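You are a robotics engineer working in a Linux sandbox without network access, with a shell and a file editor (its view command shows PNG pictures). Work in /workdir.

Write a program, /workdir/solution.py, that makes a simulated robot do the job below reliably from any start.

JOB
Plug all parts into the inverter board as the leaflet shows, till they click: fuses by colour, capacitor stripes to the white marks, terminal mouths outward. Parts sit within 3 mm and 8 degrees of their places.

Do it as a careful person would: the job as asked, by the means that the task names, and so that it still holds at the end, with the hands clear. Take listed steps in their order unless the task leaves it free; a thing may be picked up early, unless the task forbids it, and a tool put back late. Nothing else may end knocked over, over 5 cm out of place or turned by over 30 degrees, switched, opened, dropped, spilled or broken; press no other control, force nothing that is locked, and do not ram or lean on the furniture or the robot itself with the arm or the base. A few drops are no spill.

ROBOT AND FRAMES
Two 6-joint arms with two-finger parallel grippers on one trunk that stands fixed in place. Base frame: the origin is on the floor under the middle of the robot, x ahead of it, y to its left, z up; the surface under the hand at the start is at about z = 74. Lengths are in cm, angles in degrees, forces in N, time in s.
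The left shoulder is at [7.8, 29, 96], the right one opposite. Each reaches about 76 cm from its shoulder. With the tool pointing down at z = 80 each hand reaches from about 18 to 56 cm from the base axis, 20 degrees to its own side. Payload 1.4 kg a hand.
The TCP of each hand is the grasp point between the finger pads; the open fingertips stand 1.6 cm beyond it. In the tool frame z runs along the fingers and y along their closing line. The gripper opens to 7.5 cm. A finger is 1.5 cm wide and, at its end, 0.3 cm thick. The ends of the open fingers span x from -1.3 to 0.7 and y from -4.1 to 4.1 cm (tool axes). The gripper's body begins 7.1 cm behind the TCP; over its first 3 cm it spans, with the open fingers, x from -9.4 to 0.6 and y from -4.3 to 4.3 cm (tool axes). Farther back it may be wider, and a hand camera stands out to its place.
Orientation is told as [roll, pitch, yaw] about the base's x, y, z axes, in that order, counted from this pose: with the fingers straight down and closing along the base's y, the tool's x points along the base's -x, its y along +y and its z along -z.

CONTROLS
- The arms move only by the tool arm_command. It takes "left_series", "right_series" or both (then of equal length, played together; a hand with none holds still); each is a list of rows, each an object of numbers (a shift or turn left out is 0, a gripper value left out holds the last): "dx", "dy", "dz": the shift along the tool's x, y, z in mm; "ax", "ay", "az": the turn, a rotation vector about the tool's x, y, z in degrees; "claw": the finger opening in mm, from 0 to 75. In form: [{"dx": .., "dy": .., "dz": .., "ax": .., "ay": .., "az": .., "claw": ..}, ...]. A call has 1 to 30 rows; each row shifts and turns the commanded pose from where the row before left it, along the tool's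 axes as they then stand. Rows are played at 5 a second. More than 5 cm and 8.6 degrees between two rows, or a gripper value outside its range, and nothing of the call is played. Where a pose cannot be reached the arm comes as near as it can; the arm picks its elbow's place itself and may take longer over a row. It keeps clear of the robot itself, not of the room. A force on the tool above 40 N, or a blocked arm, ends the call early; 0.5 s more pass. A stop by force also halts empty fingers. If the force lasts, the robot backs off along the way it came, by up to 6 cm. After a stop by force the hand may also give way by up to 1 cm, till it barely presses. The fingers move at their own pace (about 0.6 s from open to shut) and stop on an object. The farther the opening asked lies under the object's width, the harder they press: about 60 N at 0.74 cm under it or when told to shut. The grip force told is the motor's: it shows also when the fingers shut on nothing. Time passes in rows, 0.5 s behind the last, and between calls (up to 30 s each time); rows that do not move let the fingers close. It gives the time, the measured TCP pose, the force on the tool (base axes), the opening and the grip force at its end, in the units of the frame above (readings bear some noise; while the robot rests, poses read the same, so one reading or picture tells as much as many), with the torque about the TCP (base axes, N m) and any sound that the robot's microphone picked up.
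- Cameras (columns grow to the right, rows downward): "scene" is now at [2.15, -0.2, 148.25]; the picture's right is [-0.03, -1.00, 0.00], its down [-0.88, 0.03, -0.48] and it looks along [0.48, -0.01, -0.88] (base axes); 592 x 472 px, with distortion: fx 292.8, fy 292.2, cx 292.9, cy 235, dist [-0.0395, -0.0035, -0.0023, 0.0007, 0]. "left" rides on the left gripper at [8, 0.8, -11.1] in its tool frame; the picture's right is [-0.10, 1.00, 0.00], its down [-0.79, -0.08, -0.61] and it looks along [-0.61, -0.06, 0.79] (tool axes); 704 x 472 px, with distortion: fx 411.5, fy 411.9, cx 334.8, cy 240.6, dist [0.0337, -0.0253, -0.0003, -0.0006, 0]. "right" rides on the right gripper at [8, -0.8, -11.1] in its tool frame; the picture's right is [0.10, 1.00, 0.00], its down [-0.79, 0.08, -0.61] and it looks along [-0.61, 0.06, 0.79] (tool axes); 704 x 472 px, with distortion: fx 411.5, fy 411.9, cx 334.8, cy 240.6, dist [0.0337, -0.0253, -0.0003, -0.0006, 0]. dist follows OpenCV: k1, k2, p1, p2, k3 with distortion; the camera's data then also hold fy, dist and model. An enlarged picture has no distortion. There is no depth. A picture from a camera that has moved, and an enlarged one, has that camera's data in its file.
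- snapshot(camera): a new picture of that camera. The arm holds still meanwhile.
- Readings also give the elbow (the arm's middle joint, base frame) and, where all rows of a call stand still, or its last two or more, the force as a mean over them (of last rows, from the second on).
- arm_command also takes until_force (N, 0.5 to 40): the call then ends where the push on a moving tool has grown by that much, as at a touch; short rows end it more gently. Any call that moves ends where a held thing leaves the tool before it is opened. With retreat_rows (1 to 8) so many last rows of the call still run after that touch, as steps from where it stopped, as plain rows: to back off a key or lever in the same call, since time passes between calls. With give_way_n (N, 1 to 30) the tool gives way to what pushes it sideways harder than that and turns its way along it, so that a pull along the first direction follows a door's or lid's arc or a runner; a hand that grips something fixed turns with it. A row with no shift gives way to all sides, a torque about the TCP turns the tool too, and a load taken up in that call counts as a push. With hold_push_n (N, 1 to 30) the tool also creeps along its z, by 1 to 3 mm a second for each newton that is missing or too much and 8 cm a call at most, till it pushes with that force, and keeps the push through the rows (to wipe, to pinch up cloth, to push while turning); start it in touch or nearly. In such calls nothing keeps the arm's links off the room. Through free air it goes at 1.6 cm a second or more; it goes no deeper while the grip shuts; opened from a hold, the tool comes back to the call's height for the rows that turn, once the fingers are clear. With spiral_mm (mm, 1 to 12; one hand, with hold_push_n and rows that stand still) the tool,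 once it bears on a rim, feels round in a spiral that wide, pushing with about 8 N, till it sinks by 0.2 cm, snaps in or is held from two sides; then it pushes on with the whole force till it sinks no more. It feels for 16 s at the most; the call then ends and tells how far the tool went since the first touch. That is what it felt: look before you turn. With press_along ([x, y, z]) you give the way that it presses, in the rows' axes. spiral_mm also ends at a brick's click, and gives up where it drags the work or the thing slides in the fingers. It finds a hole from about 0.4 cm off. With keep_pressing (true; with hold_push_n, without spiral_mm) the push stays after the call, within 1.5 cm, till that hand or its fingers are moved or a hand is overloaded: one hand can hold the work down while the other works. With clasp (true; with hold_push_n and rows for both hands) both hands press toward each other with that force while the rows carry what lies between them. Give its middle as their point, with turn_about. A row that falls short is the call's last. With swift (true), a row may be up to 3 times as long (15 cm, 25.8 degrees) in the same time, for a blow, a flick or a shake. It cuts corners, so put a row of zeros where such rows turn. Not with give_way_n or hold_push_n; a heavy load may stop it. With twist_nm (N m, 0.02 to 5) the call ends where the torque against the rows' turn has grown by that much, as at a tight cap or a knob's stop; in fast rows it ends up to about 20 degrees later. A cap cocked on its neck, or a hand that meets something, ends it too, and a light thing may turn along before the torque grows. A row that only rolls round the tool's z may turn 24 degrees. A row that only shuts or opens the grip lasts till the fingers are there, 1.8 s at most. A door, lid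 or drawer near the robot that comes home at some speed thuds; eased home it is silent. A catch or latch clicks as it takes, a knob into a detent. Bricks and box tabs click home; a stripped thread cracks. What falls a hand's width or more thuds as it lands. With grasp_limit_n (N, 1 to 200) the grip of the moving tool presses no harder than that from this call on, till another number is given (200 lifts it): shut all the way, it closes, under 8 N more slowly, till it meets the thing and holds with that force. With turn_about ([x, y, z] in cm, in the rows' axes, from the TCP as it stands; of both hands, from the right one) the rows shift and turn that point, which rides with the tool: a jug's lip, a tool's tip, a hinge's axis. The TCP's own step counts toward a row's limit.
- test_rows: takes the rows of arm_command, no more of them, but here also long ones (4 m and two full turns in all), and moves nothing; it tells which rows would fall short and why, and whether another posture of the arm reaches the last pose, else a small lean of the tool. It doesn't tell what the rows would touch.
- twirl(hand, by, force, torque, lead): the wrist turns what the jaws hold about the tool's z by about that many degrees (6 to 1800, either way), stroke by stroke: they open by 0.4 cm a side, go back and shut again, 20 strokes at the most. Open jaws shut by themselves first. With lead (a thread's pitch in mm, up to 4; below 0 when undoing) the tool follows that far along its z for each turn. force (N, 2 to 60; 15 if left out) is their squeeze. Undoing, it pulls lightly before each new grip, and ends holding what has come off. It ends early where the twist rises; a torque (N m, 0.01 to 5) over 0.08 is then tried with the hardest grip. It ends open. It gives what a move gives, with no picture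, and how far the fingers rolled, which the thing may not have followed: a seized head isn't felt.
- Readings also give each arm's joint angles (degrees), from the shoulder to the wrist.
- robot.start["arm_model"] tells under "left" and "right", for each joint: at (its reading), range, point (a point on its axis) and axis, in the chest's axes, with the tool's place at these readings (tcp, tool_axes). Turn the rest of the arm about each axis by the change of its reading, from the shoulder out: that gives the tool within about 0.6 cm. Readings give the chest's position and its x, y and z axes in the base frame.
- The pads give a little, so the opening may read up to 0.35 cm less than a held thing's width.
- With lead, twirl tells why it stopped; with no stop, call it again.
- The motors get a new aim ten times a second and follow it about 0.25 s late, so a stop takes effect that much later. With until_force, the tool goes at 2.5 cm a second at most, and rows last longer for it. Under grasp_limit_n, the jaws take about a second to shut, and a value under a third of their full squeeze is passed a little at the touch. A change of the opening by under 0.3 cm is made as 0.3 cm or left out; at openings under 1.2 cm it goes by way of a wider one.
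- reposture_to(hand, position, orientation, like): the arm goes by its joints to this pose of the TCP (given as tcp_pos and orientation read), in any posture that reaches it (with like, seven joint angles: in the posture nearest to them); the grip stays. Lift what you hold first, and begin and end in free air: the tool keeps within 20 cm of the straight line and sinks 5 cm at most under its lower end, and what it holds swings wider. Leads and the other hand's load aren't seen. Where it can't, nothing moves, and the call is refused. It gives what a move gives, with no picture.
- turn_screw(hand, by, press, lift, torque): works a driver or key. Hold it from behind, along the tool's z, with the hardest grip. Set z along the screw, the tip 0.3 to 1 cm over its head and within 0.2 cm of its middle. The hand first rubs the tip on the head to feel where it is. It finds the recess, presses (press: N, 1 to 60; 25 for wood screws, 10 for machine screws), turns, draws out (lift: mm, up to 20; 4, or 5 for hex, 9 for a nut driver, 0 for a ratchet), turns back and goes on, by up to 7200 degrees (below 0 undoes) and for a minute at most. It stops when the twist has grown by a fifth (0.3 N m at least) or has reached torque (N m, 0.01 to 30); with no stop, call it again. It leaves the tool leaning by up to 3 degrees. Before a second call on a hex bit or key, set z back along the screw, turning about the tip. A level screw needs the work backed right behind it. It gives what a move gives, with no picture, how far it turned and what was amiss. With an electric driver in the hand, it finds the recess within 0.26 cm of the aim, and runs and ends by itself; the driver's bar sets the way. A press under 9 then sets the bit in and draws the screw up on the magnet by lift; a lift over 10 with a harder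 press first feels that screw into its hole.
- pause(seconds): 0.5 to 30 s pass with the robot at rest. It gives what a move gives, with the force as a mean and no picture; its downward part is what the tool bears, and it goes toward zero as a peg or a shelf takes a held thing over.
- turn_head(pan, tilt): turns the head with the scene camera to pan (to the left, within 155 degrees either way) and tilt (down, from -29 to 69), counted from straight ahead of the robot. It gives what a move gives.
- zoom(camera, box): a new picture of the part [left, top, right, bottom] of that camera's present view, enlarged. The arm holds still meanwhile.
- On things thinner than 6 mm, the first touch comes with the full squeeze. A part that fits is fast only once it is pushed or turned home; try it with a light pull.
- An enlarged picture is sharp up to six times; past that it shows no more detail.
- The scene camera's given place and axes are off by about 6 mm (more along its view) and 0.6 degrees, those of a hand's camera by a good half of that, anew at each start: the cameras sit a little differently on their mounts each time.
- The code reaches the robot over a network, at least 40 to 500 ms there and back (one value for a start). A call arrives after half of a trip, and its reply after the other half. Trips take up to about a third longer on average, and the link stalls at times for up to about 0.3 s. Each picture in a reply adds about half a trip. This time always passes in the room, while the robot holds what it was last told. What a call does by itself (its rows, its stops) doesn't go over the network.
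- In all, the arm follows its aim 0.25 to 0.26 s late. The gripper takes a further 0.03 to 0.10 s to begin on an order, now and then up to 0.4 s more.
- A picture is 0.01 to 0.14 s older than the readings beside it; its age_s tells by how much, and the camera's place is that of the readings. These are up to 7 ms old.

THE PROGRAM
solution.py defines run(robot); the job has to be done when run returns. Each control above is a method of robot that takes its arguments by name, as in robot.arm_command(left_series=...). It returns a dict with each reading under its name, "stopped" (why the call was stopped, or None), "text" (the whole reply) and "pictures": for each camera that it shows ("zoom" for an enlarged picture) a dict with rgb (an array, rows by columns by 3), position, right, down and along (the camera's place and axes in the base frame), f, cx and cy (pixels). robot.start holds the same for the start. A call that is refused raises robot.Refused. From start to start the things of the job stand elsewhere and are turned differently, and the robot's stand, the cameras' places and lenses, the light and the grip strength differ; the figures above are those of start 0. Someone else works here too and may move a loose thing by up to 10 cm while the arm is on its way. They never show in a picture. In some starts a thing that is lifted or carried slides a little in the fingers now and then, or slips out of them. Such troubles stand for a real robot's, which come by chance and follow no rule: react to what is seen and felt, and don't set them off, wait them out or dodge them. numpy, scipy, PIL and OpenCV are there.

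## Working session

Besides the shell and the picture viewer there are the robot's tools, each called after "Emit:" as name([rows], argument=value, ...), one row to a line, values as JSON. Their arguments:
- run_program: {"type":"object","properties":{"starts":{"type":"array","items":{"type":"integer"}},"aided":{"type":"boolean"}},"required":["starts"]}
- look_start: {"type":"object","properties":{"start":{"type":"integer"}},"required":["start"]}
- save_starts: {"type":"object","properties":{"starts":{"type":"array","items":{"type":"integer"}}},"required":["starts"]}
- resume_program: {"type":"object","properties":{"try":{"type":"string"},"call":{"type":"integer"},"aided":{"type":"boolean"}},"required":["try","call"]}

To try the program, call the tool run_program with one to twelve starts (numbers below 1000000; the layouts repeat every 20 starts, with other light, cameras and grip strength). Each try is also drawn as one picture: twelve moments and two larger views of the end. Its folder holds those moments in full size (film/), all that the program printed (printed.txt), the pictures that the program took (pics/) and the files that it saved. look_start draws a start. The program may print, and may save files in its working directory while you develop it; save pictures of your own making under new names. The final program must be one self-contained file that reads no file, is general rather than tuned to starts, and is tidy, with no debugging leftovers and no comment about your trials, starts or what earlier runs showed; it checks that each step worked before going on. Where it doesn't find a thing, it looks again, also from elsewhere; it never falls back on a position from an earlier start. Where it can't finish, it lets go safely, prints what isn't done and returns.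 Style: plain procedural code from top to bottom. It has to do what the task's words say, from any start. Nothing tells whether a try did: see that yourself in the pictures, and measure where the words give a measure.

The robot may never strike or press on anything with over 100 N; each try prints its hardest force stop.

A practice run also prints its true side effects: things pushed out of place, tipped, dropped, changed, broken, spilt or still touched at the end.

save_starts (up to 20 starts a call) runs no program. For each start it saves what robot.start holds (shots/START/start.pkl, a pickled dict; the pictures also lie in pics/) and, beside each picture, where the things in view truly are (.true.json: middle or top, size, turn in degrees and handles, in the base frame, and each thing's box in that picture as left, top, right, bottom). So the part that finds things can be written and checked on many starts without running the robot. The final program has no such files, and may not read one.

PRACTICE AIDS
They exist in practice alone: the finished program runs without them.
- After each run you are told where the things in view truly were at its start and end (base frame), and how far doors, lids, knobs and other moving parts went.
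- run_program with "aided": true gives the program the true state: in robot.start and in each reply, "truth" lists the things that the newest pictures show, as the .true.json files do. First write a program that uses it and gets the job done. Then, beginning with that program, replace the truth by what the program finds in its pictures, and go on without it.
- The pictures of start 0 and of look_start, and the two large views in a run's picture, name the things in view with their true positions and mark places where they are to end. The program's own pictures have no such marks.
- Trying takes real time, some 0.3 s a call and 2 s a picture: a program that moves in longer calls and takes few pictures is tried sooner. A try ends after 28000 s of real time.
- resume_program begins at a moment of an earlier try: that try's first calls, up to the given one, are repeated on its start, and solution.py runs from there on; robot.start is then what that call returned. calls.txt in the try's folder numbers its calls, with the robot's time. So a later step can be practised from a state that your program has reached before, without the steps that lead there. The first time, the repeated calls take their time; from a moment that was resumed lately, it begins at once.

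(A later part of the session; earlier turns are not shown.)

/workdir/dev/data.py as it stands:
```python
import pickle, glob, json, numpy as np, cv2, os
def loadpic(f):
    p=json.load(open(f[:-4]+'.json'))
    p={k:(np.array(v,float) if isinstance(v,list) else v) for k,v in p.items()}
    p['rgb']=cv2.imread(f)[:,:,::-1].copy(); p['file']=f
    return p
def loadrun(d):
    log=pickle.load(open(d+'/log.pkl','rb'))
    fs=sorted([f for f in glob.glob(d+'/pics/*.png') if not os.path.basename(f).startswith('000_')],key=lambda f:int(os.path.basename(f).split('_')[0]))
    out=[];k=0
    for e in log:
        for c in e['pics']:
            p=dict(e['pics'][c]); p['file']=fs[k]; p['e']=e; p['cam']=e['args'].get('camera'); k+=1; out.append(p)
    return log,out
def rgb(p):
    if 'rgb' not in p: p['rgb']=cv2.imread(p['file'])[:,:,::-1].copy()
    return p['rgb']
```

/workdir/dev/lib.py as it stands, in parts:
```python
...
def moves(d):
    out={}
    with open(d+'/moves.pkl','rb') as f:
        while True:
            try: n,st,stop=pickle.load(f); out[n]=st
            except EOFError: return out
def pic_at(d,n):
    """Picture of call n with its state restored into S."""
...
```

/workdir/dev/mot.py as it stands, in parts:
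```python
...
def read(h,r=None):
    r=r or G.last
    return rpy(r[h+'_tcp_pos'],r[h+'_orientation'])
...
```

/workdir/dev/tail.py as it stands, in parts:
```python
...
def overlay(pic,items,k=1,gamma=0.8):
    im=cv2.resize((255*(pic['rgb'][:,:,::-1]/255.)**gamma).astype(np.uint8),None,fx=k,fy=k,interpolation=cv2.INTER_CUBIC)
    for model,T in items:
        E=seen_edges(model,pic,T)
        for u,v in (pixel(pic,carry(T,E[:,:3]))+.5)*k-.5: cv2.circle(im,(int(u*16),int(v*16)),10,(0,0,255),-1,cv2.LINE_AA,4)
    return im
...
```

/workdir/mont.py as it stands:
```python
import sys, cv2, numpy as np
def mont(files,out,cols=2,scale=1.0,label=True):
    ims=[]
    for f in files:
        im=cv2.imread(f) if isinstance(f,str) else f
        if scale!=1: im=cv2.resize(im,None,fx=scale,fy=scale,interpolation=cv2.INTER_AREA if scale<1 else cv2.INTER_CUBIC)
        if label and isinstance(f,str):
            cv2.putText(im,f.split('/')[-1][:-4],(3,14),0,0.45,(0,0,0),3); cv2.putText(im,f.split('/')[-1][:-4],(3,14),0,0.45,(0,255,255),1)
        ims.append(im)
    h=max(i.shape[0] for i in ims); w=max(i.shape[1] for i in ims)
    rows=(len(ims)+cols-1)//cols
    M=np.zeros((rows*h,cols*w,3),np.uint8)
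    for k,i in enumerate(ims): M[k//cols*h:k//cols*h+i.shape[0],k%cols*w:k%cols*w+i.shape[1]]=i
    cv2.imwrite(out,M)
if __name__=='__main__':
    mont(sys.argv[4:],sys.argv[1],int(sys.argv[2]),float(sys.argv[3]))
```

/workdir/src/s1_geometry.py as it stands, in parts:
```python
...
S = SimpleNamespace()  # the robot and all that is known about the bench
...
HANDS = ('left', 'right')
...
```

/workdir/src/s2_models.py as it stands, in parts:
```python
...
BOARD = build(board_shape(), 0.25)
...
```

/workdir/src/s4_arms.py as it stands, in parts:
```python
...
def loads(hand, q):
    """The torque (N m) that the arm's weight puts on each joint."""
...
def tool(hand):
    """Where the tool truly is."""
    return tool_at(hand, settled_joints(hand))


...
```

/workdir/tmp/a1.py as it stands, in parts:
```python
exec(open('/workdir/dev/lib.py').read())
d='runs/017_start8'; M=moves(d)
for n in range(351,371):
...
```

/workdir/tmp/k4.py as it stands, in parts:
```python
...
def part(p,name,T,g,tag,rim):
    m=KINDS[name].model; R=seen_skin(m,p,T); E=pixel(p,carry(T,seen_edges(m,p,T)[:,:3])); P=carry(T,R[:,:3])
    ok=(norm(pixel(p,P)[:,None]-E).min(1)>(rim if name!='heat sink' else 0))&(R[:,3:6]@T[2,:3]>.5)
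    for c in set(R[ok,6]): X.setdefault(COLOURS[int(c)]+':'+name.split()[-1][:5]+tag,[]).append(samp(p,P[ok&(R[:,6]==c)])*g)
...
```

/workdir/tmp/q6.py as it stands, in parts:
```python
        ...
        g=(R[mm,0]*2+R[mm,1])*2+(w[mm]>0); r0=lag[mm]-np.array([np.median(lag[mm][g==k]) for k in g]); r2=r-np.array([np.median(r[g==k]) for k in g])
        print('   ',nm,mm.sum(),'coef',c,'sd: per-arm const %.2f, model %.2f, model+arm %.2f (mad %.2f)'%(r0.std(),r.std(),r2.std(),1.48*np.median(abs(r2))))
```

View /workdir/tmp/m.png

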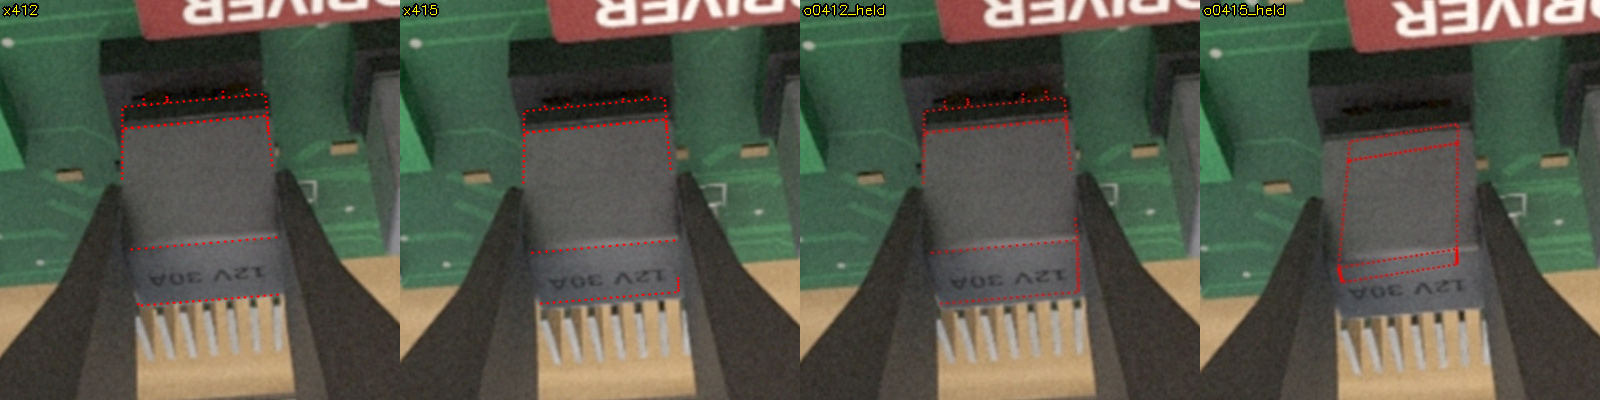

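```bash
cd /workdir; grep -v "found\|ways\|  held" runs/017_start14/out.txt | cut -c1-200 | grep -B12 -A12 "TROUBLE the left" | head -50; cat src/s1*; cat src/s5*
```

```text
[145 313s]   NO BOARD 0.19
[145 313s]      moved 0.79 [-.01 -.02 .01 -.23 .15 .26]
[145 313s]  LAND 0 aim [0.00 .00] drift [0.00 .00] place [0.38 .28 .75 .26 -.41 .46] pin 0.70 read [0.38 .28 .75] u [-.57 -.82] F=[ 4 -5  8]
[148 318s]   NO BOARD 0.22
[148 318s]      moved 0.84 [0.00 .01 .01 .06 .01 .01]
[148 318s]  LAND 1 aim [0.00 .00] drift [0.21 .19] place [0.04 -.12 .10 .38 -.22 -.32] pin 0.70 read [0.04 -.12 .10] u [-.57 -.82] F=[10 -7  3]
[150 322s]      moved 0.84 [-.00 -.00 .00 .03 -.04 .03]
[150 322s]  PRESS 12 place [0.24 .46 .67 1.49 -1.07 -.16] F=[ 5 -3 14] False
[154 329s]   NO BOARD 0.32
[154 329s]      moved 0.78 [0.01 .01 .00 .01 .06 -.22]
[154 329s]  LAND 2 aim [0.00 .04] drift [0.23 .15] place [-.99 -.11 .81 -.66 .79 .20] pin 0.70 read [-.75 -.38 .68] u [-.57 -.82] F=[-6  3  9]
[156 334s]   text: stopped in row 3 (left hand): the force on the tool passed its limit at 40 N (the readings are from after the stop); the commanded pose is now the measured one
[156 334s] TROUBLE the left arm was stopped: stopped in row 3 (left hand): the force on the tool passed its limit at 40 N (the readings are from after the stop); the commanded pose is now the measured
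[158 338s] OPTIONS capacitor left direct 2.18 handover None limit 13.08
[161 341s]   NO BOARD 0.14
[161 341s]      moved 0.88 [0.00 .00 .01 .20 -.05 -.17]
[161 341s]   seat [0.00 .00 .00 .00 .00 .00] q [37 70 30 55 91 5.10] lean 20.69
[163 345s]      moved 0.79 [-.00 -.00 .00 -.05 -.01 -.02]
[163 345s]  LAND 0 aim [0.00 .00] drift [0.00 .00] place [-.46 -.18 .73 .31 -.23 .02] pin 0.70 read [-.22 .04 .75] u [-.60 -.80] F=[ 8 -4  4]
[166 352s]      moved 0.79 [-.00 -.00 .00 -.01 .04 .07]
[166 352s]  LAND 1 aim [0.00 .00] drift [-.21 -.13] place [-.27 -.27 .73 -.07 .06 .27] pin 0.70 read [0.02 .01 .56] u [-.60 -.80] F=[ 5 -3 10]
[169 358s]      moved 0.78 [0.00 -.00 .00 -.02 .00 -.07]
[169 358s]  LAND 2 aim [0.00 .00] drift [-.32 -.24] place [-.29 -.42 .73 -.47 .14 .11] pin 0.70 read [0.01 -.13 .72] u [-.60 -.80] F=[0 0 4]
[172 364s]      moved 0.78 [-.01 -.01 .02 -.04 .05 .08]
[172 364s]  LAND 3 aim [0.00 .00] drift [-.43 -.36] place [-.33 -.49 .74 -.66 .49 .21] pin 0.70 read [0.08 -.10 .59] u [-.60 -.80] F=[ 6 -3 10]
"""Plugs all parts into the inverter board, in the leaflet's order.

Lengths are in cm and angles in degrees. A pose is a 4x4 matrix. The world frame is the base frame, made exact on
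the board: all cameras and both arms are calibrated against it.
"""
import itertools
import re
from contextlib import suppress
from types import SimpleNamespace

import cv2
import numpy as np
from scipy.spatial import ConvexHull
from scipy.spatial.transform import Rotation

S = SimpleNamespace()  # the robot and all that is known about the bench


class Trouble(Exception):
    """A step did not work out."""


# ---------------------------------------------------------------- geometry

def rot(vector):
    return cv2.Rodrigues(np.radians(np.array(vector, float)))[0]


def rotvec(R):
    return np.degrees(Rotation.from_matrix(R).as_rotvec())


def pose(place=(0, 0, 0), R=None):
    T = np.eye(4)
    T[:3, 3] = place
    if R is not None:
        T[:3, :3] = R
    return T


def turn(x=0, y=0, z=0):
    return pose(R=rot([x, y, z]))


def inv(T):
    return pose(-T[:3, :3].T @ T[:3, 3], T[:3, :3].T)


def carry(T, points):
    return np.asarray(points) @ T[:3, :3].T + T[:3, 3]


def nudge(T, step):
    """T shifted and turned along its own axes."""
    return T @ pose(step[:3], rot(step[3:]))


def offset(A, B):
    """The nudge that takes A to B."""
    D = inv(A) @ B
    return np.r_[D[:3, 3], rotvec(D[:3, :3])]


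def between(A, B, share):
    return nudge(A, offset(A, B) * share)


def norm(v):
    return np.linalg.norm(v, axis=-1)


def unit(v):
    return v / norm(v)[..., None]


def box(*spans):
    """Corners of a box; a span is a (low, high) pair or a centred width."""
    return np.array(list(itertools.product(*[(-s / 2, s / 2) if np.isscalar(s) else s for s in spans])), float)


def rod(rings, corners=24, arc=None):
    """Corners of a round body about z, from (radius, height) rings."""
    a = np.radians(np.arange(corners) * 360 / corners if arc is None else np.linspace(*arc, corners))
    return np.vstack([np.c_[r * np.cos(a), r * np.sin(a), np.full(corners, z)] for r, z in rings])


def planes(points):
    faces = ConvexHull(points).equations
    return faces[np.unique(faces.round(4) + 0., axis=0, return_index=True)[1]]


# ---------------------------------------------------------------- the arms

HANDS = ('left', 'right')
SIDE = {'left': 1, 'right': -1}
OTHER = {'left': 'right', 'right': 'left'}
DOWN = np.diag([-1., 1, -1])
LOW = np.array([-148., -88, 10, -88, 12, -118])
HIGH = np.array([173., 118, 175, 88, 168, 118])


def chain(hand, q):
    """Tool pose, joint places and joint axes at the six joint angles q."""
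    s = SIDE[hand]
    places = np.array([[6, 30 * s, 96], [8, 30 * s, 96], [8, 30 * s, 122.4], [32.5, 30 * s, 128.4],
                       [32.5, 30 * s, 121], [32.5, 30 * s, 121]])
    axes = np.array([[0., 0, -s], [0, 1, 0], [0, 1, 0], [0, 1, 0], [s, 0, 0], [0, 0, s]])
    T = np.eye(4)
    for j, angle in enumerate(q - np.array([0, 0, 90, 90, 90, 0])):
        R = rot(axes[j] * angle)
        link = pose(places[j] - R @ places[j], R)
        places[j], axes[j] = carry(T, places[j]), T[:3, :3] @ axes[j]
        T = T @ link
    return T @ pose([28.1, 30 * s, 104.37], DOWN), places, axes


def forward(hand, q):
    return chain(hand, q)[0]


def inverse(hand, T):
    """Joint angles for a tool pose, or for a stack of them. Out of reach, the elbow's angle is out of range."""
    s, x, z = SIDE[hand], T[..., :3, 0], T[..., :3, 2]
    wrist = T[..., :3, 3] - 16.63 * z - 4.4 * x - [6, 30 * s, 96]
    swing = np.arctan2(wrist[..., 1], wrist[..., 0])
    cos, sin = np.cos(swing), np.sin(swing)
    pitch = np.arctan2(-z[..., 0] * cos - z[..., 1] * sin, -z[..., 2])
    out = np.hypot(wrist[..., 0], wrist[..., 1]) - 2 + 7.4 * np.sin(pitch)
    up = wrist[..., 2] + 7.4 * np.cos(pitch)
    upper, fore = 26.4, np.hypot(24.5, 6)
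    c = (out ** 2 + up ** 2 - upper ** 2 - fore ** 2) / (2 * upper * fore)
    bend = np.arccos(np.clip(c, -1, 1))
    shoulder = np.arctan2(out, up) - np.arctan2(fore * np.sin(bend), upper + fore * np.cos(bend))
    elbow = np.where(c > 1, -c, bend + np.arctan2(6, 24.5))
    axis = np.stack([cos * np.cos(pitch), sin * np.cos(pitch), -np.sin(pitch)], -1)
    roll = np.arctan2(-(axis * T[..., :3, 1]).sum(-1), -(axis * x).sum(-1))
    lean = np.arcsin(np.clip(z[..., 1] * cos - z[..., 0] * sin, -1, 1))
    return np.degrees(np.stack([-s * swing, shoulder, elbow, np.pi + pitch - shoulder - elbow,
                                np.pi / 2 + s * lean, s * roll], -1))


def slack(q):
    """How far the nearest joint is from its end; an almost straight elbow counts as at its end."""
    return np.minimum(np.minimum(q - LOW, HIGH - q).min(-1), q[..., 2] - 16)


def joint_twists(hand, q, frame):
    """How a frame fixed to the tool is nudged by one degree of each joint (6 x 6)."""
    tool, places, axes = chain(hand, q)
    T = tool @ frame
    return np.c_[np.radians(np.cross(axes, T[:3, 3] - places)) @ T[:3, :3], axes @ T[:3, :3]].T


# ---------------------------------------------------------------- keeping clear of things
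# An obstacle is a box: (pose of its middle, half sizes, name). A hand is a set of balls: rows of place and radius.

def block(T, *spans, name=''):
    corners = box(*spans)
    return T @ pose(corners.mean(0)), np.ptp(corners, axis=0) / 2, name


STAND = block(np.eye(4), (-20, 16.3), 84, (80.2, 86.4), name='stand')
UNKNOWN = block(np.eye(4), (0, 200), 400, (0, TABLE_Z + 6), name='all that may stand on the bench')


def part_blocks(part_kind, T, name=''):
    size = part_kind.size
    ends = part_kind.model.corners[part_kind.model.corners[:, 2] < -0.1]
    return [block(T, size[0], size[1], (0, size[2]), name=name),
            block(T, *zip(ends.min(0)[:2], ends.max(0)[:2]), (-part_kind.pin, 0), name=name)]


def finger_balls():
    """One finger, measured from the edge of the gap."""
    balls = []
    table = np.array([(z, *x, *y) for z, x, y in FINGER[::-1]])
    for z in (1.5, 1.0, 0.4, -0.3, -1.33, -2.4, -3.6, -5.2, -7.1):
        back, front, inner, outer = (np.interp(z, table[:, 0], column) for column in table[:, 1:].T)
        for x in np.linspace(back, front, 3 if z > 0 else 4 if z > -3 else 5):
            balls += [(x, y, z, 0.035 * (1.5 - z)) for y in (inner, outer)]
    return np.array(balls)


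FINGER_BALLS = finger_balls()
BODY_BALLS = np.array([(x, y, -8.7, 1.9) for x in (-8, -5.4, -2.8, -0.3) for y in (-4, -1.4, 1.4, 4)]
                      + [(-4.4, 0, -12.5, 3.8), (-4.4, 0, -16.6, 4.4), (1.5, 0, -12.6, 1.6), (4.5, 0, -12.6, 1.6),
                         (8.6, 0, -12, 2.3)])
HAND_BALLS = np.vstack([FINGER_BALLS, FINGER_BALLS * [1, -1, 1, 1], BODY_BALLS])
JAW = np.repeat([0.5, -0.5, 0], [len(FINGER_BALLS), len(FINGER_BALLS), len(BODY_BALLS)])[:, None] * [0, 1, 0, 0]


def hand_balls(opening):
    return HAND_BALLS + np.multiply.outer(opening, JAW)


def placed(T, balls):
    """Balls carried to a pose, or to each of a stack of poses."""
    points = balls[..., :3] @ np.swapaxes(T[..., :3, :3], -1, -2) + T[..., None, :3, 3]
    return np.concatenate([points, np.broadcast_to(balls[..., 3:], (*points.shape[:-1], 1))], -1)


def arm_balls(hand, q):
    """The links above the hand."""
    _, places, axes = chain(hand, true_joints(hand, q))
    centres = [places[2] + (places[3] - places[2]) * share for share in (0, 0.25, 0.5, 0.75, 1)]
    return placed(stand(hand), np.c_[centres + [places[4] + 4 * axes[4], places[4] - 4 * axes[4]],
                                     [6, 4.5, 4.5, 4.5, 4.6, 3.7, 3.7]])


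def part_balls(part_kind):
    """Points all over a part, in its own frame."""
    (w, t, h), pin = part_kind.size, part_kind.pin
    points = itertools.product(np.linspace(-w / 2, w / 2, 3), (-t / 2, 0, t / 2), (0, h / 2, h))
    tips = part_kind.model.corners[part_kind.model.corners[:, 2] < 0.01 - pin]
    points = np.vstack([list(points), box(*zip(tips.min(0)[:2], tips.max(0)[:2]), (-pin,))])
    return np.c_[points, np.zeros(len(points))]


def clearance(balls, blocks):
    """The least distance between a set of balls (or each of a stack of sets) and the boxes; below 0 they overlap."""
    balls = balls.astype(np.float32)
    frames, halves = (np.array([b[k] for b in blocks], np.float32) for k in (0, 1))
    x, y, z = (abs(balls[..., :3] @ frames[:, :3, k].T - (frames[:, :3, k] * frames[:, :3, 3]).sum(1)) - halves[:, k]
               for k in range(3))
    outside = np.sqrt(np.maximum(x, 0) ** 2 + np.maximum(y, 0) ** 2 + np.maximum(z, 0) ** 2)
    return (outside + np.minimum(np.maximum(np.maximum(x, y), z), 0) - balls[..., 3:]).min((-1, -2))


def near(blocks, point, distance):
    return [b for b in blocks if clearance(np.r_[point, 0][None], [b]) < distance]


def apart(a, b):
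    """The least distance between two sets of balls, or between the sets of two stacks."""
    a, b = a[..., :, None, :], b[..., None, :, :]
    return (norm(a[..., :3] - b[..., :3]) - a[..., 3] - b[..., 3]).min((-1, -2))


def obstacles(skip=None):
    blocks = list(S.fixtures)
    for part in S.parts:
        if part is not skip and part.pose is not None and part.hand is None:
            blocks += part_blocks(part.kind, part.pose, part.name)
    return blocks


def held_by(hand):
    return next((part for part in S.parts if part.hand == hand), None)


def carried_balls(hand, opening):
    """The hand and what it holds, in the tool frame."""
    part = held_by(hand)
    return np.vstack([hand_balls(opening)] + ([placed(part.hold, part_balls(part.kind))] if part else []))


def path_room(hand, path, balls, blocks, other):
    """How much room is to spare along a path of joint angles. Less is asked for close to its two ends."""
    samples = [path[0]]
    for a, b in zip(path, path[1:]):
        count = int((abs(b - a) * [1, 1, 0.8, 0.5, 0.4, 0.3]).max() / 2.5) + 1
        samples += [a + (b - a) * (k + 1) / count for k in range(count)]
    ends, least = [tool_at(hand, path[0]), tool_at(hand, path[-1])], 99.
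    for q in samples[1:-1]:
        T = tool_at(hand, q)
        away = min(norm(T[:3, 3] - end[:3, 3]) + 0.1 * norm(offset(end, T)[3:]) for end in ends)
        all_balls = np.vstack([placed(T, balls), arm_balls(hand, q)])
        room = min(clearance(all_balls, blocks), apart(all_balls[::2], other) - 0.5)
        least = min(least, room - min(0.3 + 0.3 * away, 2.2))
        if least < -1:
            break
    return least


def route(hand, goal, opening):
    """A path of joint angles to the goal that keeps clear of everything: straight, or by one or two waypoints."""
    start, rest = joints(hand), OTHER[hand]
    balls, blocks = carried_balls(hand, opening), obstacles()
    other = np.vstack([placed(tool(rest), carried_balls(rest, gap(rest))), arm_balls(rest, joints(rest))])
    rng = np.random.default_rng(0)

    def raised(q, height):
        return rough_joints(hand, pose([0, 0, height]) @ tool_at(hand, q))

    paths = [[]]
    for height in (2, 4, 7, 11):
        paths += [[raised((start + goal) / 2, height)], [raised(start, height)], [raised(goal, height)],
                  [raised(start, height), raised(goal, height)]]
    for spread in np.linspace(0.2, 1.5, 150):
        shift = rng.normal(size=6) * [15, 15, 20, 30, 25, 40] * spread + np.array([0, -12, 5, 0, 0, 0]) * spread
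        paths.append([start + (goal - start) * share + shift for share in ((0.5,), (0.1, 0.9))[rng.integers(2)]])
    best = (-99, None)
    for vias in paths:
        if all(slack(q) > 1.5 for q in vias):
            room = path_room(hand, [start] + vias + [goal], balls, blocks, other)
            best = max(best, (room, vias), key=lambda b: b[0])
            if room > 0:
                break
    if best[0] < -0.9:
        raise Trouble('no clear way for the %s arm' % hand)
    return best[1] + [goal]


def allowed(hand, poses):
    """Whether the arm's own guard lets it reach these poses so close to the stand."""
    if clearance(placed(np.array(poses), hand_balls(7.5)), [STAND]).min() > 3:
        return True
    aims = [S.aim[hand], (S.aim[hand] + solve(hand, poses[0])) / 2] + [solve(hand, T) for T in poses]
    rows = [row(offset(forward(hand, a), forward(hand, b))) for a, b in zip(aims, aims[1:])]
    return "robot's body" not in call('test_rows', **{hand + '_series': rows})['text']


def travel(hand, goal, claw=None, rest=2):
    """Takes the arm through free air to a true pose or to given joint angles."""
    if S.adrift[hand]:
        anchor(hand)
    goal = solve(hand, goal) if np.ndim(goal) == 2 else np.array(goal, float)
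    if slack(goal) < -1:
        raise Trouble('the %s arm does not reach that far' % hand)
    path = route(hand, goal, max(gap(hand), claw or 0))
    last = goal - ([joints(hand)] + path)[-2]
    way = np.clip(last / 1.5, -1, 1)
    path[-1] = goal + way * np.where(way > 0, *S.lag[hand])
    slow = path[-1] - last * min(0.5, 2.5 / max(abs(last).max(), 0.1))
    play(hand, path[:-1] + [slow, path[-1]], claw, rest)
    if rest and abs(joints(hand) - goal).max() > 4:
        S.adrift[hand] = True
        raise Trouble('the %s arm did not arrive' % hand)
    if rest > 2:
        learn_lag(hand, last)


PARKED = np.array([-61., 5, 95, 80, 90, 0])


def park(hand, claw=None):
    if abs(joints(hand) - PARKED).max() > 5:
        travel(hand, PARKED, claw, rest=0)
```

```bash
cd /workdir; export OMP_NUM_THREADS=1; grep -v "found\|ways\|  held" runs/017_start14/out.txt | cut -c1-200 | awk '/^\[13[0-9]|^\[14[0-4]|^\[17[3-8]/' | grep -v moved; cat > tmp/a2.py <<'EOF'
exec(open('/workdir/dev/lib.py').read())
d='runs/017_start14'; M=moves(d)
for n in range(142,158):
    if n in M:
        q,aim,g,F=M[n]['left']; print(n,'q',q,'aim-q',aim-q,'F',np.round(F))
for n in (143,148,154,172):
    p=pic_at(d,n); part=[q for q in S.parts if q.hand][0]; A=tool(part.hand)
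    cv2.imwrite('tmp/x%d.png'%n,overlay(p,[(BOARD,S.board)],1))
EOF
python3 tmp/a2.py 2>&1 | cut -c1-220; rm -f tmp/m.png; python3 mont.py tmp/m.png 2 1 tmp/x143.png tmp/x148.png tmp/x154.png tmp/x172.png
```

```text
[132 279s] ===== transformer True took 35 real 577
[134 286s]   inspect choke 0.58 0.58
[134 286s]   inspect transformer 0.53 0.56
[134 286s] FETCH capacitor left cost 3.30 at [47 19 77] lean 20.03 w 2.50
[136 294s]   examine capacitor 1.06 [-.07 .16 -.03 .14 1.14 1.08]
[137 299s]   half way [0.04 .15 -.04 -.22 -.02 -.25] F=[-5  2  2] open 4.98
[138 301s]   close_in [-.28 .07 -.02 -.10 -.52 .17] F=[-5  3  2]
[139 302s]   gripped 2.35 of 2.50
[141 304s] OPTIONS capacitor left direct 2.55 handover None limit 13.08
[143 308s]   seat [0.03 .35 -.19 -.41 .34 .10] q [37 70 32 54 91 5.30] lean 20.20
[175 371s]  LAND 4 aim [0.00 .00] drift [-.55 -.48] place [-.01 -.05 .84 1.83 -.86 -.27] pin 0.70 read [0.54 .37 .71] u [-.60 -.80] F=[-7  5  6]
[176 374s]   text: heard: snap
[176 374s]  PRESS 12 snap F=[-1  2 12]
142 q [37.32 69.6  31.78 54.27 90.79  5.3 ] aim-q [ 0.08  1.49 -2.08  0.78  0.83  0.82] F [-9.  8. -0.]
144 q [36.89 74.51 27.28 53.06 90.9   5.8 ] aim-q [-0.47  1.79  2.21 -1.08  0.8   0.46] F [ 4. -5.  8.]
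146 q [36.85 73.97 25.27 58.18 90.79  5.3 ] aim-q [-0.08  2.69 -6.27  2.54  0.14 -0.61] F [-20.  13.   0.]
147 q [36.9  70.69 36.13 48.04 90.8   4.9 ] aim-q [-0.13  0.01  1.43  0.79  0.01 -0.48] F [10. -7.  3.]
149 q [37.01 70.   37.09 46.49 90.6   5.  ] aim-q [-0.02  5.47  2.66  3.76  0.07 -0.1 ] F [ 5. -3. 14.]
151 q [37.06 69.49 37.19 46.6  90.81  4.9 ] aim-q [-0.04  0.51 -0.1  -0.11 -0.22  0.1 ] F [-2.  2.  0.]
152 q [36.6  71.18 29.16 55.46 90.7   5.3 ] aim-q [-0.29  0.83 -0.75  0.21  0.04  0.5 ] F [-8.  6. -0.]
153 q [36.76 70.48 35.27 50.57 90.71  4.9 ] aim-q [-0.06  3.5   1.1  -0.88 -0.08 -0.58] F [-6.  3.  9.]
155 q [36.97 71.39 28.81 56.02 90.71  4.9 ] aim-q [ 0.28  1.49 -2.13  0.6  -0.04  0.03] F [-9.  7. -1.]
156 q [36.9  72.63 30.1  54.77 90.7   4.9 ] aim-q [ 0.19  1.96  5.05 -4.53 -0.03  1.1 ] F [ 6. -6.  5.]
```

View /workdir/tmp/m.png

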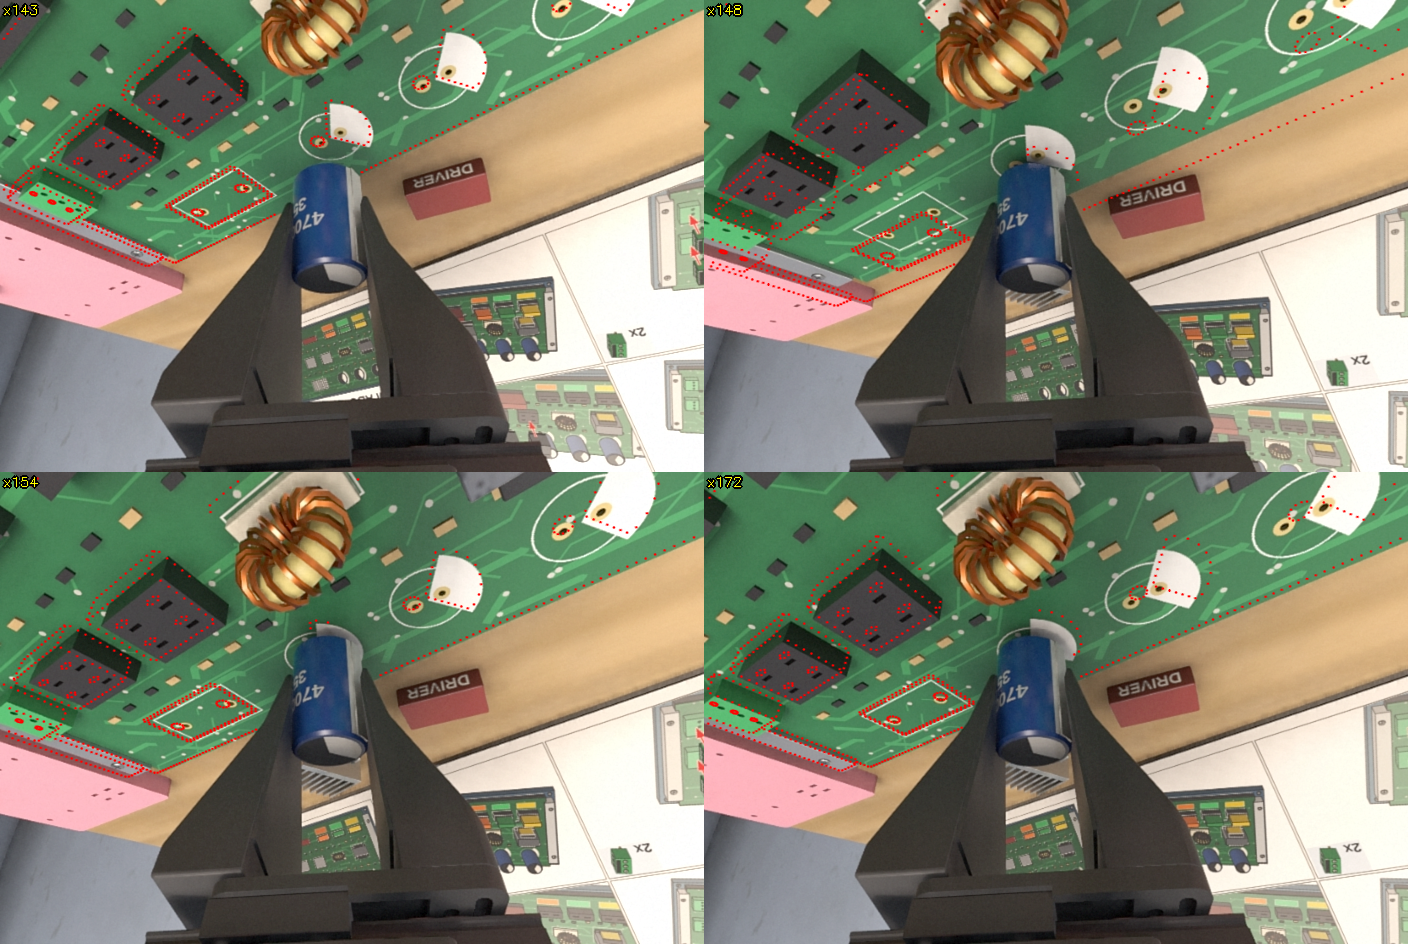

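```bash
cd /workdir; ls dev runs | tr '\n' ' '; grep -l "spiral" dev/* tmp/*.py runs/*/calls.txt runs/*/*.py 2>/dev/null | head; grep -h "spiral" runs/*/out.txt runs/*/printed.txt 2>/dev/null | cut -c1-260 | head -20; cat NOTES* 2>/dev/null | head -50
```

```text
dev: __pycache__ ba.py boardm.py data.py e1.py e2.py e3.py ed.py f1.py kin.py lib.py mot.py partm.py plot.py tail.py vis.py x1.py  runs: 002_start1 003_start0 004_start0 004_start20 004_start40 004_start60 005_start0 005_start11 005_start13 005_start14 005_start3 005_start4 005_start6 005_start7 005_start8 005_start9 006_start0 006_start4 007_start0 007_start1 007_start2 007_start20 008_start0 008_start1 009_start0 009_start1 010_start0 010_start2 011_start0 011_start2 011_start3 012_start1 013_start1 014_start0 014_start1 014_start2 014_start3 015_start13 016_start13 016_start6 016_start7 016_start9 017_start14 017_start3 017_start6 017_start8 dev/e2.py
runs/011_start0/solution.py
runs/011_start2/solution.py
runs/011_start3/solution.py
[49 132s] spiral [ 0.09 -0.23  0.63 -0.53  0.18  0.45] F [ 3.3 -3.3 10.4] None
[52 150s] spiral [ 0.04 -0.19  0.62 -0.69 -0.11  0.61] F [ 4.4 -3.6 10. ] None
[55 167s] spiral [ 0.   -0.15  0.62 -0.71 -0.21  0.51] F [ 3.  -2.7 10.4] None
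[72 218s] spiral [0.02 0.35 0.74 0.74 0.25 0.22] F [0.6 4.2 8.5] None
[75 235s] spiral [ 0.03  0.34  0.75  0.06 -0.18  0.5 ] F [-3.2  0.8  9.5] None
[78 253s] spiral [ 0.03  0.36  0.75 -0.12 -0.28  0.52] F [0.7 1.6 9.2] None
[95 302s] spiral [-0.11  0.61  0.91  0.27 -0.07 -0.67] F [ 2.9 -5.5 11.5] None
[98 320s] spiral [ 0.01  0.57  0.9   0.7   0.11 -0.91] F [ 2.4 -3.7 11. ] None
[101 337s] spiral [-0.07  0.7   0.89  0.32  0.45 -1.09] F [ 0.9 -3.8 10.1] None
[118 386s] spiral [-0.21  0.    0.73  0.42 -0.79  0.07] F [-1.5 -1.4 11. ] None
[121 404s] spiral [-0.42 -0.04  0.74  0.32 -1.41  0.02] F [ 1.3 -0.6 12. ] None
[124 422s] spiral [-0.46 -0.03  0.72  0.21 -1.89 -0.15] F [ 0.4  0.  10.7] None
[50 131s] spiral [-0.11  0.06 -2.01 -0.63 -0.1  -0.32] F [ 0.1 -3.1 11.1] None
[53 148s] spiral [-0.21  0.07 -2.   -1.43  2.56 -0.27] F [ 0.5 -7.1 11.5] None
[56 166s] spiral [-0.22  0.07 -2.01 -2.35  2.73 -0.24] F [ 0.1 -6.4 11.9] None
[73 213s] spiral [ 0.09 -0.02  0.44 -0.57 -0.75  0.03] F [-2.3  0.   9.9] None
[76 230s] spiral [ 0.19  0.02  0.62 -0.6  -0.92  0.1 ] F [-1.   0.6  9.7] None
[79 248s] spiral [ 0.19  0.05  0.67 -0.91 -1.18 -0.17] F [ 0.9  1.3 10.2] None
[96 294s] spiral [-0.02  0.39  0.5  -0.09 -0.06  0.19] F [-0.5  2.  10.4] None
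[99 312s] spiral [ 0.03  0.42  0.56 -0.58 -0.54 -0.09] F [ 0.1  2.2 10.4] None
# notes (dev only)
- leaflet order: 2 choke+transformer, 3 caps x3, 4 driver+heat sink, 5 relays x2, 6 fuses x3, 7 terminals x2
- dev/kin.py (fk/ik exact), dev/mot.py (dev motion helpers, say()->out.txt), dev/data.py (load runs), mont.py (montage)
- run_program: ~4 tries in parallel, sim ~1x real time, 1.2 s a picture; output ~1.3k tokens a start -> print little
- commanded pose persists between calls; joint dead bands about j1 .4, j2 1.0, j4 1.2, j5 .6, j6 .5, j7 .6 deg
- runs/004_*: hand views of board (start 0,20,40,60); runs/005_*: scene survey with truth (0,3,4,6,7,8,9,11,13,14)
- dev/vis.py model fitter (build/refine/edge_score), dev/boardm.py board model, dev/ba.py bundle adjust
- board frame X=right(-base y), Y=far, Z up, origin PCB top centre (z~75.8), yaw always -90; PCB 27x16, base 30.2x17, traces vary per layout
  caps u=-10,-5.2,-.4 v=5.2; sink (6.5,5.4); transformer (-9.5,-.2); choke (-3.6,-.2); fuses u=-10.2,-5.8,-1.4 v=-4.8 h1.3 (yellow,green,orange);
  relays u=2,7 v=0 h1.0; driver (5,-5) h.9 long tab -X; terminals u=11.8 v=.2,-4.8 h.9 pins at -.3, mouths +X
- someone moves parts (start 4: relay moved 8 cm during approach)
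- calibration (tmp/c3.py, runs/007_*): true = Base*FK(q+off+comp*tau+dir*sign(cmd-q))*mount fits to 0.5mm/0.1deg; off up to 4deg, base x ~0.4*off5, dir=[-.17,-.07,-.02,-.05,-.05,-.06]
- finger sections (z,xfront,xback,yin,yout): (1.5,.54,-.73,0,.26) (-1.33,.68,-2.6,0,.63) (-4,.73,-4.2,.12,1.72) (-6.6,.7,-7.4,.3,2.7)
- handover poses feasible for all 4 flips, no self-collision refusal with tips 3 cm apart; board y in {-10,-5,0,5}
```

```bash
cd /workdir; export OMP_NUM_THREADS=1; cat > tmp/a3.py <<'EOF'
exec(open('/workdir/dev/lib.py').read())
import re
for d in ('runs/017_start8','runs/017_start14'):
    M=moves(d); 
    for l in open(d+'/out.txt'):
        if 'half way' in l:
            n=int(re.match(r'\[(\d+)',l).group(1)); ks=sorted(M); i=ks.index(n); a,b,c=M[ks[i-1]],M[n],M[ks[i+1]]
            h=max(HANDS,key=lambda h:abs(b[h][0]-c[h][0]).sum())
            f=lambda v:' '.join('%5.2f'%x for x in v)
            print(n,'q3 %3.0f'%b[h][0][2],'| m1',f(b[h][0]-a[h][0]),'| t1',f(b[h][1]-b[h][0]),'| m2',f(c[h][0]-b[h][0]),'| dt',f(c[h][1]-c[h][0]-b[h][1]+b[h][0]))
EOF
python3 tmp/a3.py 2>&1 | cut -c1-220 | sed 's/ 0\./  ./g; s/-0\./ -./g'
```

```text
68 q3  94 | m1  1.38  3.83 -2.02   .53   .89  2.00 | t1   .24  1.07  -.60   .43   .71   .37 | m2   .14  -.06  1.18 -1.74  -.21   .41 | dt   .75  1.29  2.06 -2.63 -1.70   .39
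88 q3 119 | m1   .76  1.85  1.45 -2.89   .04   .59 | t1   .69  1.35   .16  -.57  -.11   .54 | m2  1.09  2.68   .68 -3.61  -.20   .60 | dt  -.23  -.31   .27   .08  -.70  -.01
98 q3 119 | m1   .36  3.18  1.35 -4.31   .08   .11 | t1   .54   .96   .49  -.53  -.14   .58 | m2   .41  2.14   .90 -2.62  -.10   .50 | dt  -.13  -.05  -.00  -.18  -.76  -.12
108 q3 113 | m1   .60  2.35   .63 -3.04  -.05   .48 | t1   .51   .66  1.03  -.88   .07   .87 | m2   .55  1.33  2.07 -3.54  -.02  1.01 | dt  -.16   .25  -.39   .17  -.04  -.44
118 q3  72 | m1  -.42  2.28  -.21 -2.21  -.29  -.40 | t1  -.44  1.57 -1.98  -.17  -.62  -.53 | m2  -.24  2.88 -1.62  -.71   .11  -.10 | dt  -.05  -.21   .56  -.14   .48  -.16
128 q3 129 | m1 -2.03  4.46  -.77 -5.03 -1.02 -2.81 | t1  -.47  1.02 -1.36  -.41  -.94  -.68 | m2 -1.32  3.09 -1.32 -2.42  -.81 -1.30 | dt  -.03  -.13   .09   .09  -.02   .41
150 q3 129 | m1  1.90  2.22  3.18 -5.78  1.91   .60 | t1   .38   .80   .47  -.67   .78   .45 | m2  -.74  2.88   .62 -3.52   .01  -.60 | dt  -.78   .13  -.16   .01  -.77  -.81
170 q3  52 | m1 -1.53  3.30 -1.33 -1.18  -.01 -1.00 | t1  -.12  1.68 -2.02   .15   .07  -.16 | m2  -.02  2.44 -1.24 -1.70   .08   .10 | dt  -.19  -.23   .34  -.34  -.12   .89
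179 q3 119 | m1   .21  3.20   .19 -3.61   .44   .20 | t1   .32   .55   .96  -.99   .79   .75 | m2   .01  2.88  -.98 -2.20   .39   .60 | dt  -.31   .14 -1.64  -.48  -.25  -.61
200 q3  91 | m1   .05  1.42  1.47 -2.89   .23   .10 | t1  -.06  1.51  -.04  -.17   .72  -.09 | m2  -.01  2.53   .20 -1.81  -.14   .00 | dt   .02  -.21  -.23  -.27  -.67   .01
225 q3  84 | m1   .89  1.95  1.90 -3.06  1.90  1.00 | t1   .30  1.50   .13  -.32   .46   .75 | m2   .12  1.76  1.32 -2.52  -.51   .60 | dt   .04  -.06  -.23   .18 -1.13  -.25
234 q3 133 | m1  2.11  3.85   .92 -7.40  -.28  3.30 | t1   .22   .99   .19  -.69 -1.10   .49 | m2  1.92  2.68  -.80 -3.60  1.21  2.20 | dt  -.17   .17 -1.79   .55  1.40  -.30
260 q3  44 | m1  -.52  1.05  -.72 -1.66  -.03  -.89 | t1  -.50  2.47 -2.57   .37  -.05  -.44 | m2  -.31  3.46 -1.95 -1.41  -.09  -.01 | dt  -.19  -.27   .10  -.35  -.83  -.43
269 q3 145 | m1  -.42  3.33 -4.22  -.57  -.29  -.70 | t1  -.85  1.07  -.99 -1.36 -1.31  -.81 | m2 -1.44  2.84 -3.13   .18 -1.18  -.51 | dt   .31   .04  -.24  2.51   .54   .22
298 q3  61 | m1  -.44  1.93  1.64 -4.38  -.32  -.70 | t1  -.44  1.74  -.67   .33  -.67  -.62 | m2   .25  1.68  -.25 -1.23   .22  1.00 | dt   .28   .75 -1.88  -.28   .52   .74
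309 q3 160 | m1   .19  5.17 -3.45 -2.29  -.31   .20 | t1  -.24  -.19  -.95   .03  -.80   .36 | m2  -.31  3.83 -2.15  -.82   .52  -.10 | dt  -.27  1.02  -.21  -.91  1.15  -.18
334 q3  61 | m1   .85  2.89 -1.72 -2.11  -.02   .90 | t1   .08  1.82 -2.09   .35  -.02   .37 | m2   .17  1.83  -.69 -1.00   .11  -.00 | dt   .15   .18  -.38  -.26  -.01   .42
344 q3 154 | m1  2.07  4.84 -2.29 -2.11  2.23   .90 | t1   .43   .69 -1.46  -.50   .82   .41 | m2  1.68  3.74 -2.79 -2.29  1.37   .80 | dt  -.24  -.26   .19   .03  -.29   .12
378 q3  87 | m1   .14  2.67 -1.44 -1.58   .12  -.11 | t1  -.19  1.40 -1.54  -.50  -.05   .12 | m2   .03  2.80 -2.05  -.75  -.01   .10 | dt   .12  -.18   .66  -.59   .06   .38
387 q3 144 | m1  3.12  2.88 -1.38 -2.98  3.35  2.09 | t1   .33  1.19 -1.86  -.19   .59   .18 | m2  1.83  3.39 -2.19 -2.21  1.05  1.01 | dt   .33  -.28  -.03   .18   .52   .21
75 q3 102 | m1 -1.01  2.42  2.69 -6.02 -1.10   .50 | t1  -.39  1.07   .78  -.76  -.63   .84 | m2   .15  1.79   .62 -2.58   .42   .60 | dt   .32  -.08  -.17   .21  1.18  -.32
84 q3 136 | m1  1.27  5.63  -.94 -4.33   .77   .99 | t1   .58   .38  -.74 -1.04   .61   .53 | m2   .53  2.74  -.36 -2.96   .23   .71 | dt   .09   .29   .01  -.33   .08  -.11
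118 q3 102 | m1  -.16  2.73  -.41 -2.02   .02  -.01 | t1  -.47  1.38 -1.54  -.29   .87   .04 | m2   .08  3.00 -1.45 -1.36   .11  -.00 | dt   .29   .08   .04  -.13  -.18  -.08
137 q3 111 | m1   .60  3.89  -.87 -2.97  2.30  1.60 | t1   .30  1.09 -1.12  -.71   .59   .58 | m2   .31  2.78  -.80 -2.50  -.10  -.10 | dt   .01   .04   .17   .33  -.60  -.44
183 q3  38 | m1  -.72  3.90 -3.41  -.22   .40  -.40 | t1  -.24  1.08  -.65   .10   .80  -.61 | m2  -.26  3.06 -3.81  1.15  -.72  -.60 | dt   .02   .53  -.66   .16 -1.25   .26
194 q3 145 | m1 -1.61  3.37  -.68 -3.78  -.82 -1.49 | t1  -.73   .72 -1.05  -.92 -1.00  -.50 | m2 -1.79  3.44  -.62 -3.50 -1.18 -1.10 | dt   .10   .36   .21  -.46   .07  -.19
```

```bash
cd /workdir; export OMP_NUM_THREADS=1; cat src/s6* | head -60; cat > tmp/a4.py <<'EOF'
exec(open('/workdir/dev/lib.py').read())
import re
rows=[]
for d in sorted(glob.glob('runs/01[567]_*')):
    if not os.path.exists(d+'/moves.pkl'): continue
    M=moves(d); ks=sorted(M); txt=open(d+'/out.txt').read()
    for m in re.finditer(r'\[(\d+) \d+s\]   (half way|close_in)',txt):
        n=int(m.group(1)); i=ks.index(n); a,b=M[ks[i-1]],M[n]
        h=max(HANDS,key=lambda h:abs(b[h][0]-a[h][0]).sum())
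        rows.append((d,h,b[h][0],b[h][0]-a[h][0],b[h][1]-b[h][0],loads(h,b[h][0])))
print(len(rows))
Q,Mo,Tr,L=(np.array([r[k] for r in rows]) for k in (2,3,4,5))
g=1/np.tan(np.radians(Q[:,2]-13.8)/2)
for j in range(6):
    k=abs(Mo[:,j])>0.5; s=np.sign(Mo[k,j])
    for name,X in (('s,1',np.c_[s,s*0+1]),('s,1,g',np.c_[s,s*0+1,g[k]]),('s,1,g,L',np.c_[s,s*0+1,g[k],L[k,j]]),('s,1,g,L,sL',np.c_[s,s*0+1,g[k],L[k,j],s*abs(L[k,j])])):
        c=np.linalg.lstsq(X,Tr[k,j],rcond=None)[0]; r=Tr[k,j]-X@c
        print(j,k.sum(),(s>0).sum(),name,c,'mad %.2f'%(1.48*np.median(abs(r))),'sd %.2f'%r.std())
EOF
python3 tmp/a4.py
```

```text
# ---------------------------------------------------------------- getting to know the bench

def begin(robot):
    S.robot, S.now = robot, robot.start
    S.correction = {hand: CORRECTION_MEAN.copy() for hand in HANDS}
    S.mount = {hand: inv(read_tool(hand)) @ given_pose(robot.start['pictures'][hand]) for hand in HANDS}
    S.aim = {hand: joints(hand) for hand in HANDS}
    S.way = {hand: np.zeros(6) for hand in HANDS}
    S.lag = {hand: np.array([[0.4, 1.05, 0.8, 0.6, 0.7, 0.55], [0.4, 1.3, 1.1, 0.65, 0.7, 0.55]]) for hand in HANDS}
    S.trail = {hand: np.zeros(6) for hand in HANDS}
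    S.adrift = {hand: True for hand in HANDS}
    S.sightings = {hand: [] for hand in HANDS}
    S.finger_sightings = {hand: [] for hand in HANDS}
    S.lens = {hand: dict(robot.start['pictures'][hand]) for hand in HANDS}
    S.scene_fix, S.balance = np.eye(4), {}
    S.fixtures = [UNKNOWN, STAND]
    S.parts = [SimpleNamespace(name=name, kind=KINDS[name], pose=None, hand=None, hold=None, firm=False, seated=False,
                               laid=0) for name, _ in itertools.chain(*STEPS)]
    S.misses, S.refuted, S.clicked = [], [], False


def find_board():
    """Finds the board in the scene picture, lays the world frame on it and corrects the scene camera."""
    whole = snapshot('scene')
    r, g, b = np.moveaxis(whole['rgb'].astype(np.float32), -1, 0)
    green = cv2.morphologyEx(((g > 1.35 * r) & (g > 1.1 * b)).astype(np.uint8), cv2.MORPH_CLOSE, np.ones((5, 5)))
    _, _, stats, middles = cv2.connectedComponentsWithStats(green)
    for k in np.argsort(-stats[1:, 4])[:3] + 1:
        middle = ground(whole, middles[k], BOARD_Z)
        pic = zoom('scene', middle, 3.6)
        guesses = [pose(middle, rot([0, 0, yaw])) for yaw in range(-180, 180, 3)]
        T, _, quality = search(BOARD, pic, guesses, 40, [2, 2, 2, 1, 1, 4], keep=3)
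        if quality > 0.45:
            S.board = pose([T[0, 3], T[1, 3], BOARD_Z], rot([0, 0, np.degrees(np.arctan2(T[1, 0], T[0, 0]))]))
            S.scene_fix = S.board @ inv(T) @ S.scene_fix
            snapshot('scene')
            return
    raise Trouble('the board is not in sight')


def sight_board(pic):
    """Notes for the arm's calibration where a hand's picture shows the board."""
    hand = pic['camera']
    guesses = [pic['pose'] @ turn(z=a) @ inv(pic['pose']) @ S.board for a in (-6, -3, 0, 3, 6)]
    T, information, quality = search(BOARD, pic, guesses, 80, [2, 2, 2, 4, 4, 4])
    if quality > 0.42:
        S.sightings[hand].append((settled_joints(hand), inv(pic['pose']) @ T, weigh(information, 0.05, 0.08)))


def sight_fingers(pic):
    hand, T = pic['camera'], tool(pic['camera'])
    model, pic = finger_model(gap(hand)), dict(pic, hiders=[])
    T, information, quality = search(model, pic, [T], 28, [0.4] * 3 + [0.3] * 3)
    if quality > 0.3:
        S.finger_sightings[hand].append((None, inv(pic['pose']) @ T, weigh(information, 0.04, 0.25)))


def viewpoints(hand, point, distances):
534
0 218 96 s,1 [ 0.39 -0.07] mad 0.24 sd 0.28
0 218 96 s,1,g [ 0.38 -0.2   0.15] mad 0.22 sd 0.26
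0 218 96 s,1,g,L [ 0.38 -0.2   0.15  0.  ] mad 0.22 sd 0.26
0 218 96 s,1,g,L,sL [ 0.38 -0.2   0.15  0.    0.  ] mad 0.22 sd 0.26
1 518 514 s,1 [ 1.63 -0.79] mad 0.34 sd 0.36
1 518 514 s,1,g [ 1.82 -1.14  0.18] mad 0.33 sd 0.33
1 518 514 s,1,g,L [ 1.82 -1.91 -0.13  0.14] mad 0.26 sd 0.28
1 518 514 s,1,g,L,sL [ 0.15 -0.24 -0.13  0.    0.13] mad 0.25 sd 0.28
2 461 156 s,1 [ 0.88 -0.17] mad 0.28 sd 0.39
2 461 156 s,1,g [ 0.86 -0.23  0.05] mad 0.27 sd 0.39
2 461 156 s,1,g,L [ 0.86 -0.19  0.06 -0.01] mad 0.28 sd 0.39
2 461 156 s,1,g,L,sL [-0.42 -0.88 -0.    0.18  0.3 ] mad 0.25 sd 0.35
3 510 8 s,1 [ 0.58 -0.13] mad 0.37 sd 0.41
3 510 8 s,1,g [ 0.57 -0.19  0.04] mad 0.37 sd 0.41
3 510 8 s,1,g,L [ 0.62  0.05 -0.02 -0.19] mad 0.33 sd 0.40
3 510 8 s,1,g,L,sL [ 0.22 -0.21 -0.04  0.11  0.42] mad 0.32 sd 0.39
4 166 80 s,1 [ 0.58 -0.11] mad 0.29 sd 0.26
4 166 80 s,1,g [ 0.58 -0.17  0.07] mad 0.26 sd 0.26
4 166 80 s,1,g,L [ 0.54 -0.15  0.06  0.57] mad 0.26 sd 0.25
4 166 80 s,1,g,L,sL [ 0.5  -0.15  0.06  0.24  0.54] mad 0.25 sd 0.25
5 199 89 s,1 [ 0.55 -0.03] mad 0.23 sd 0.23
5 199 89 s,1,g [ 0.55 -0.07  0.05] mad 0.21 sd 0.23
5 199 89 s,1,g,L [ 0.53  0.01  0.02 -2.18] mad 0.21 sd 0.22
5 199 89 s,1,g,L,sL [ 0.56 -0.    0.02 -2.21 -1.19] mad 0.20 sd 0.22
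```

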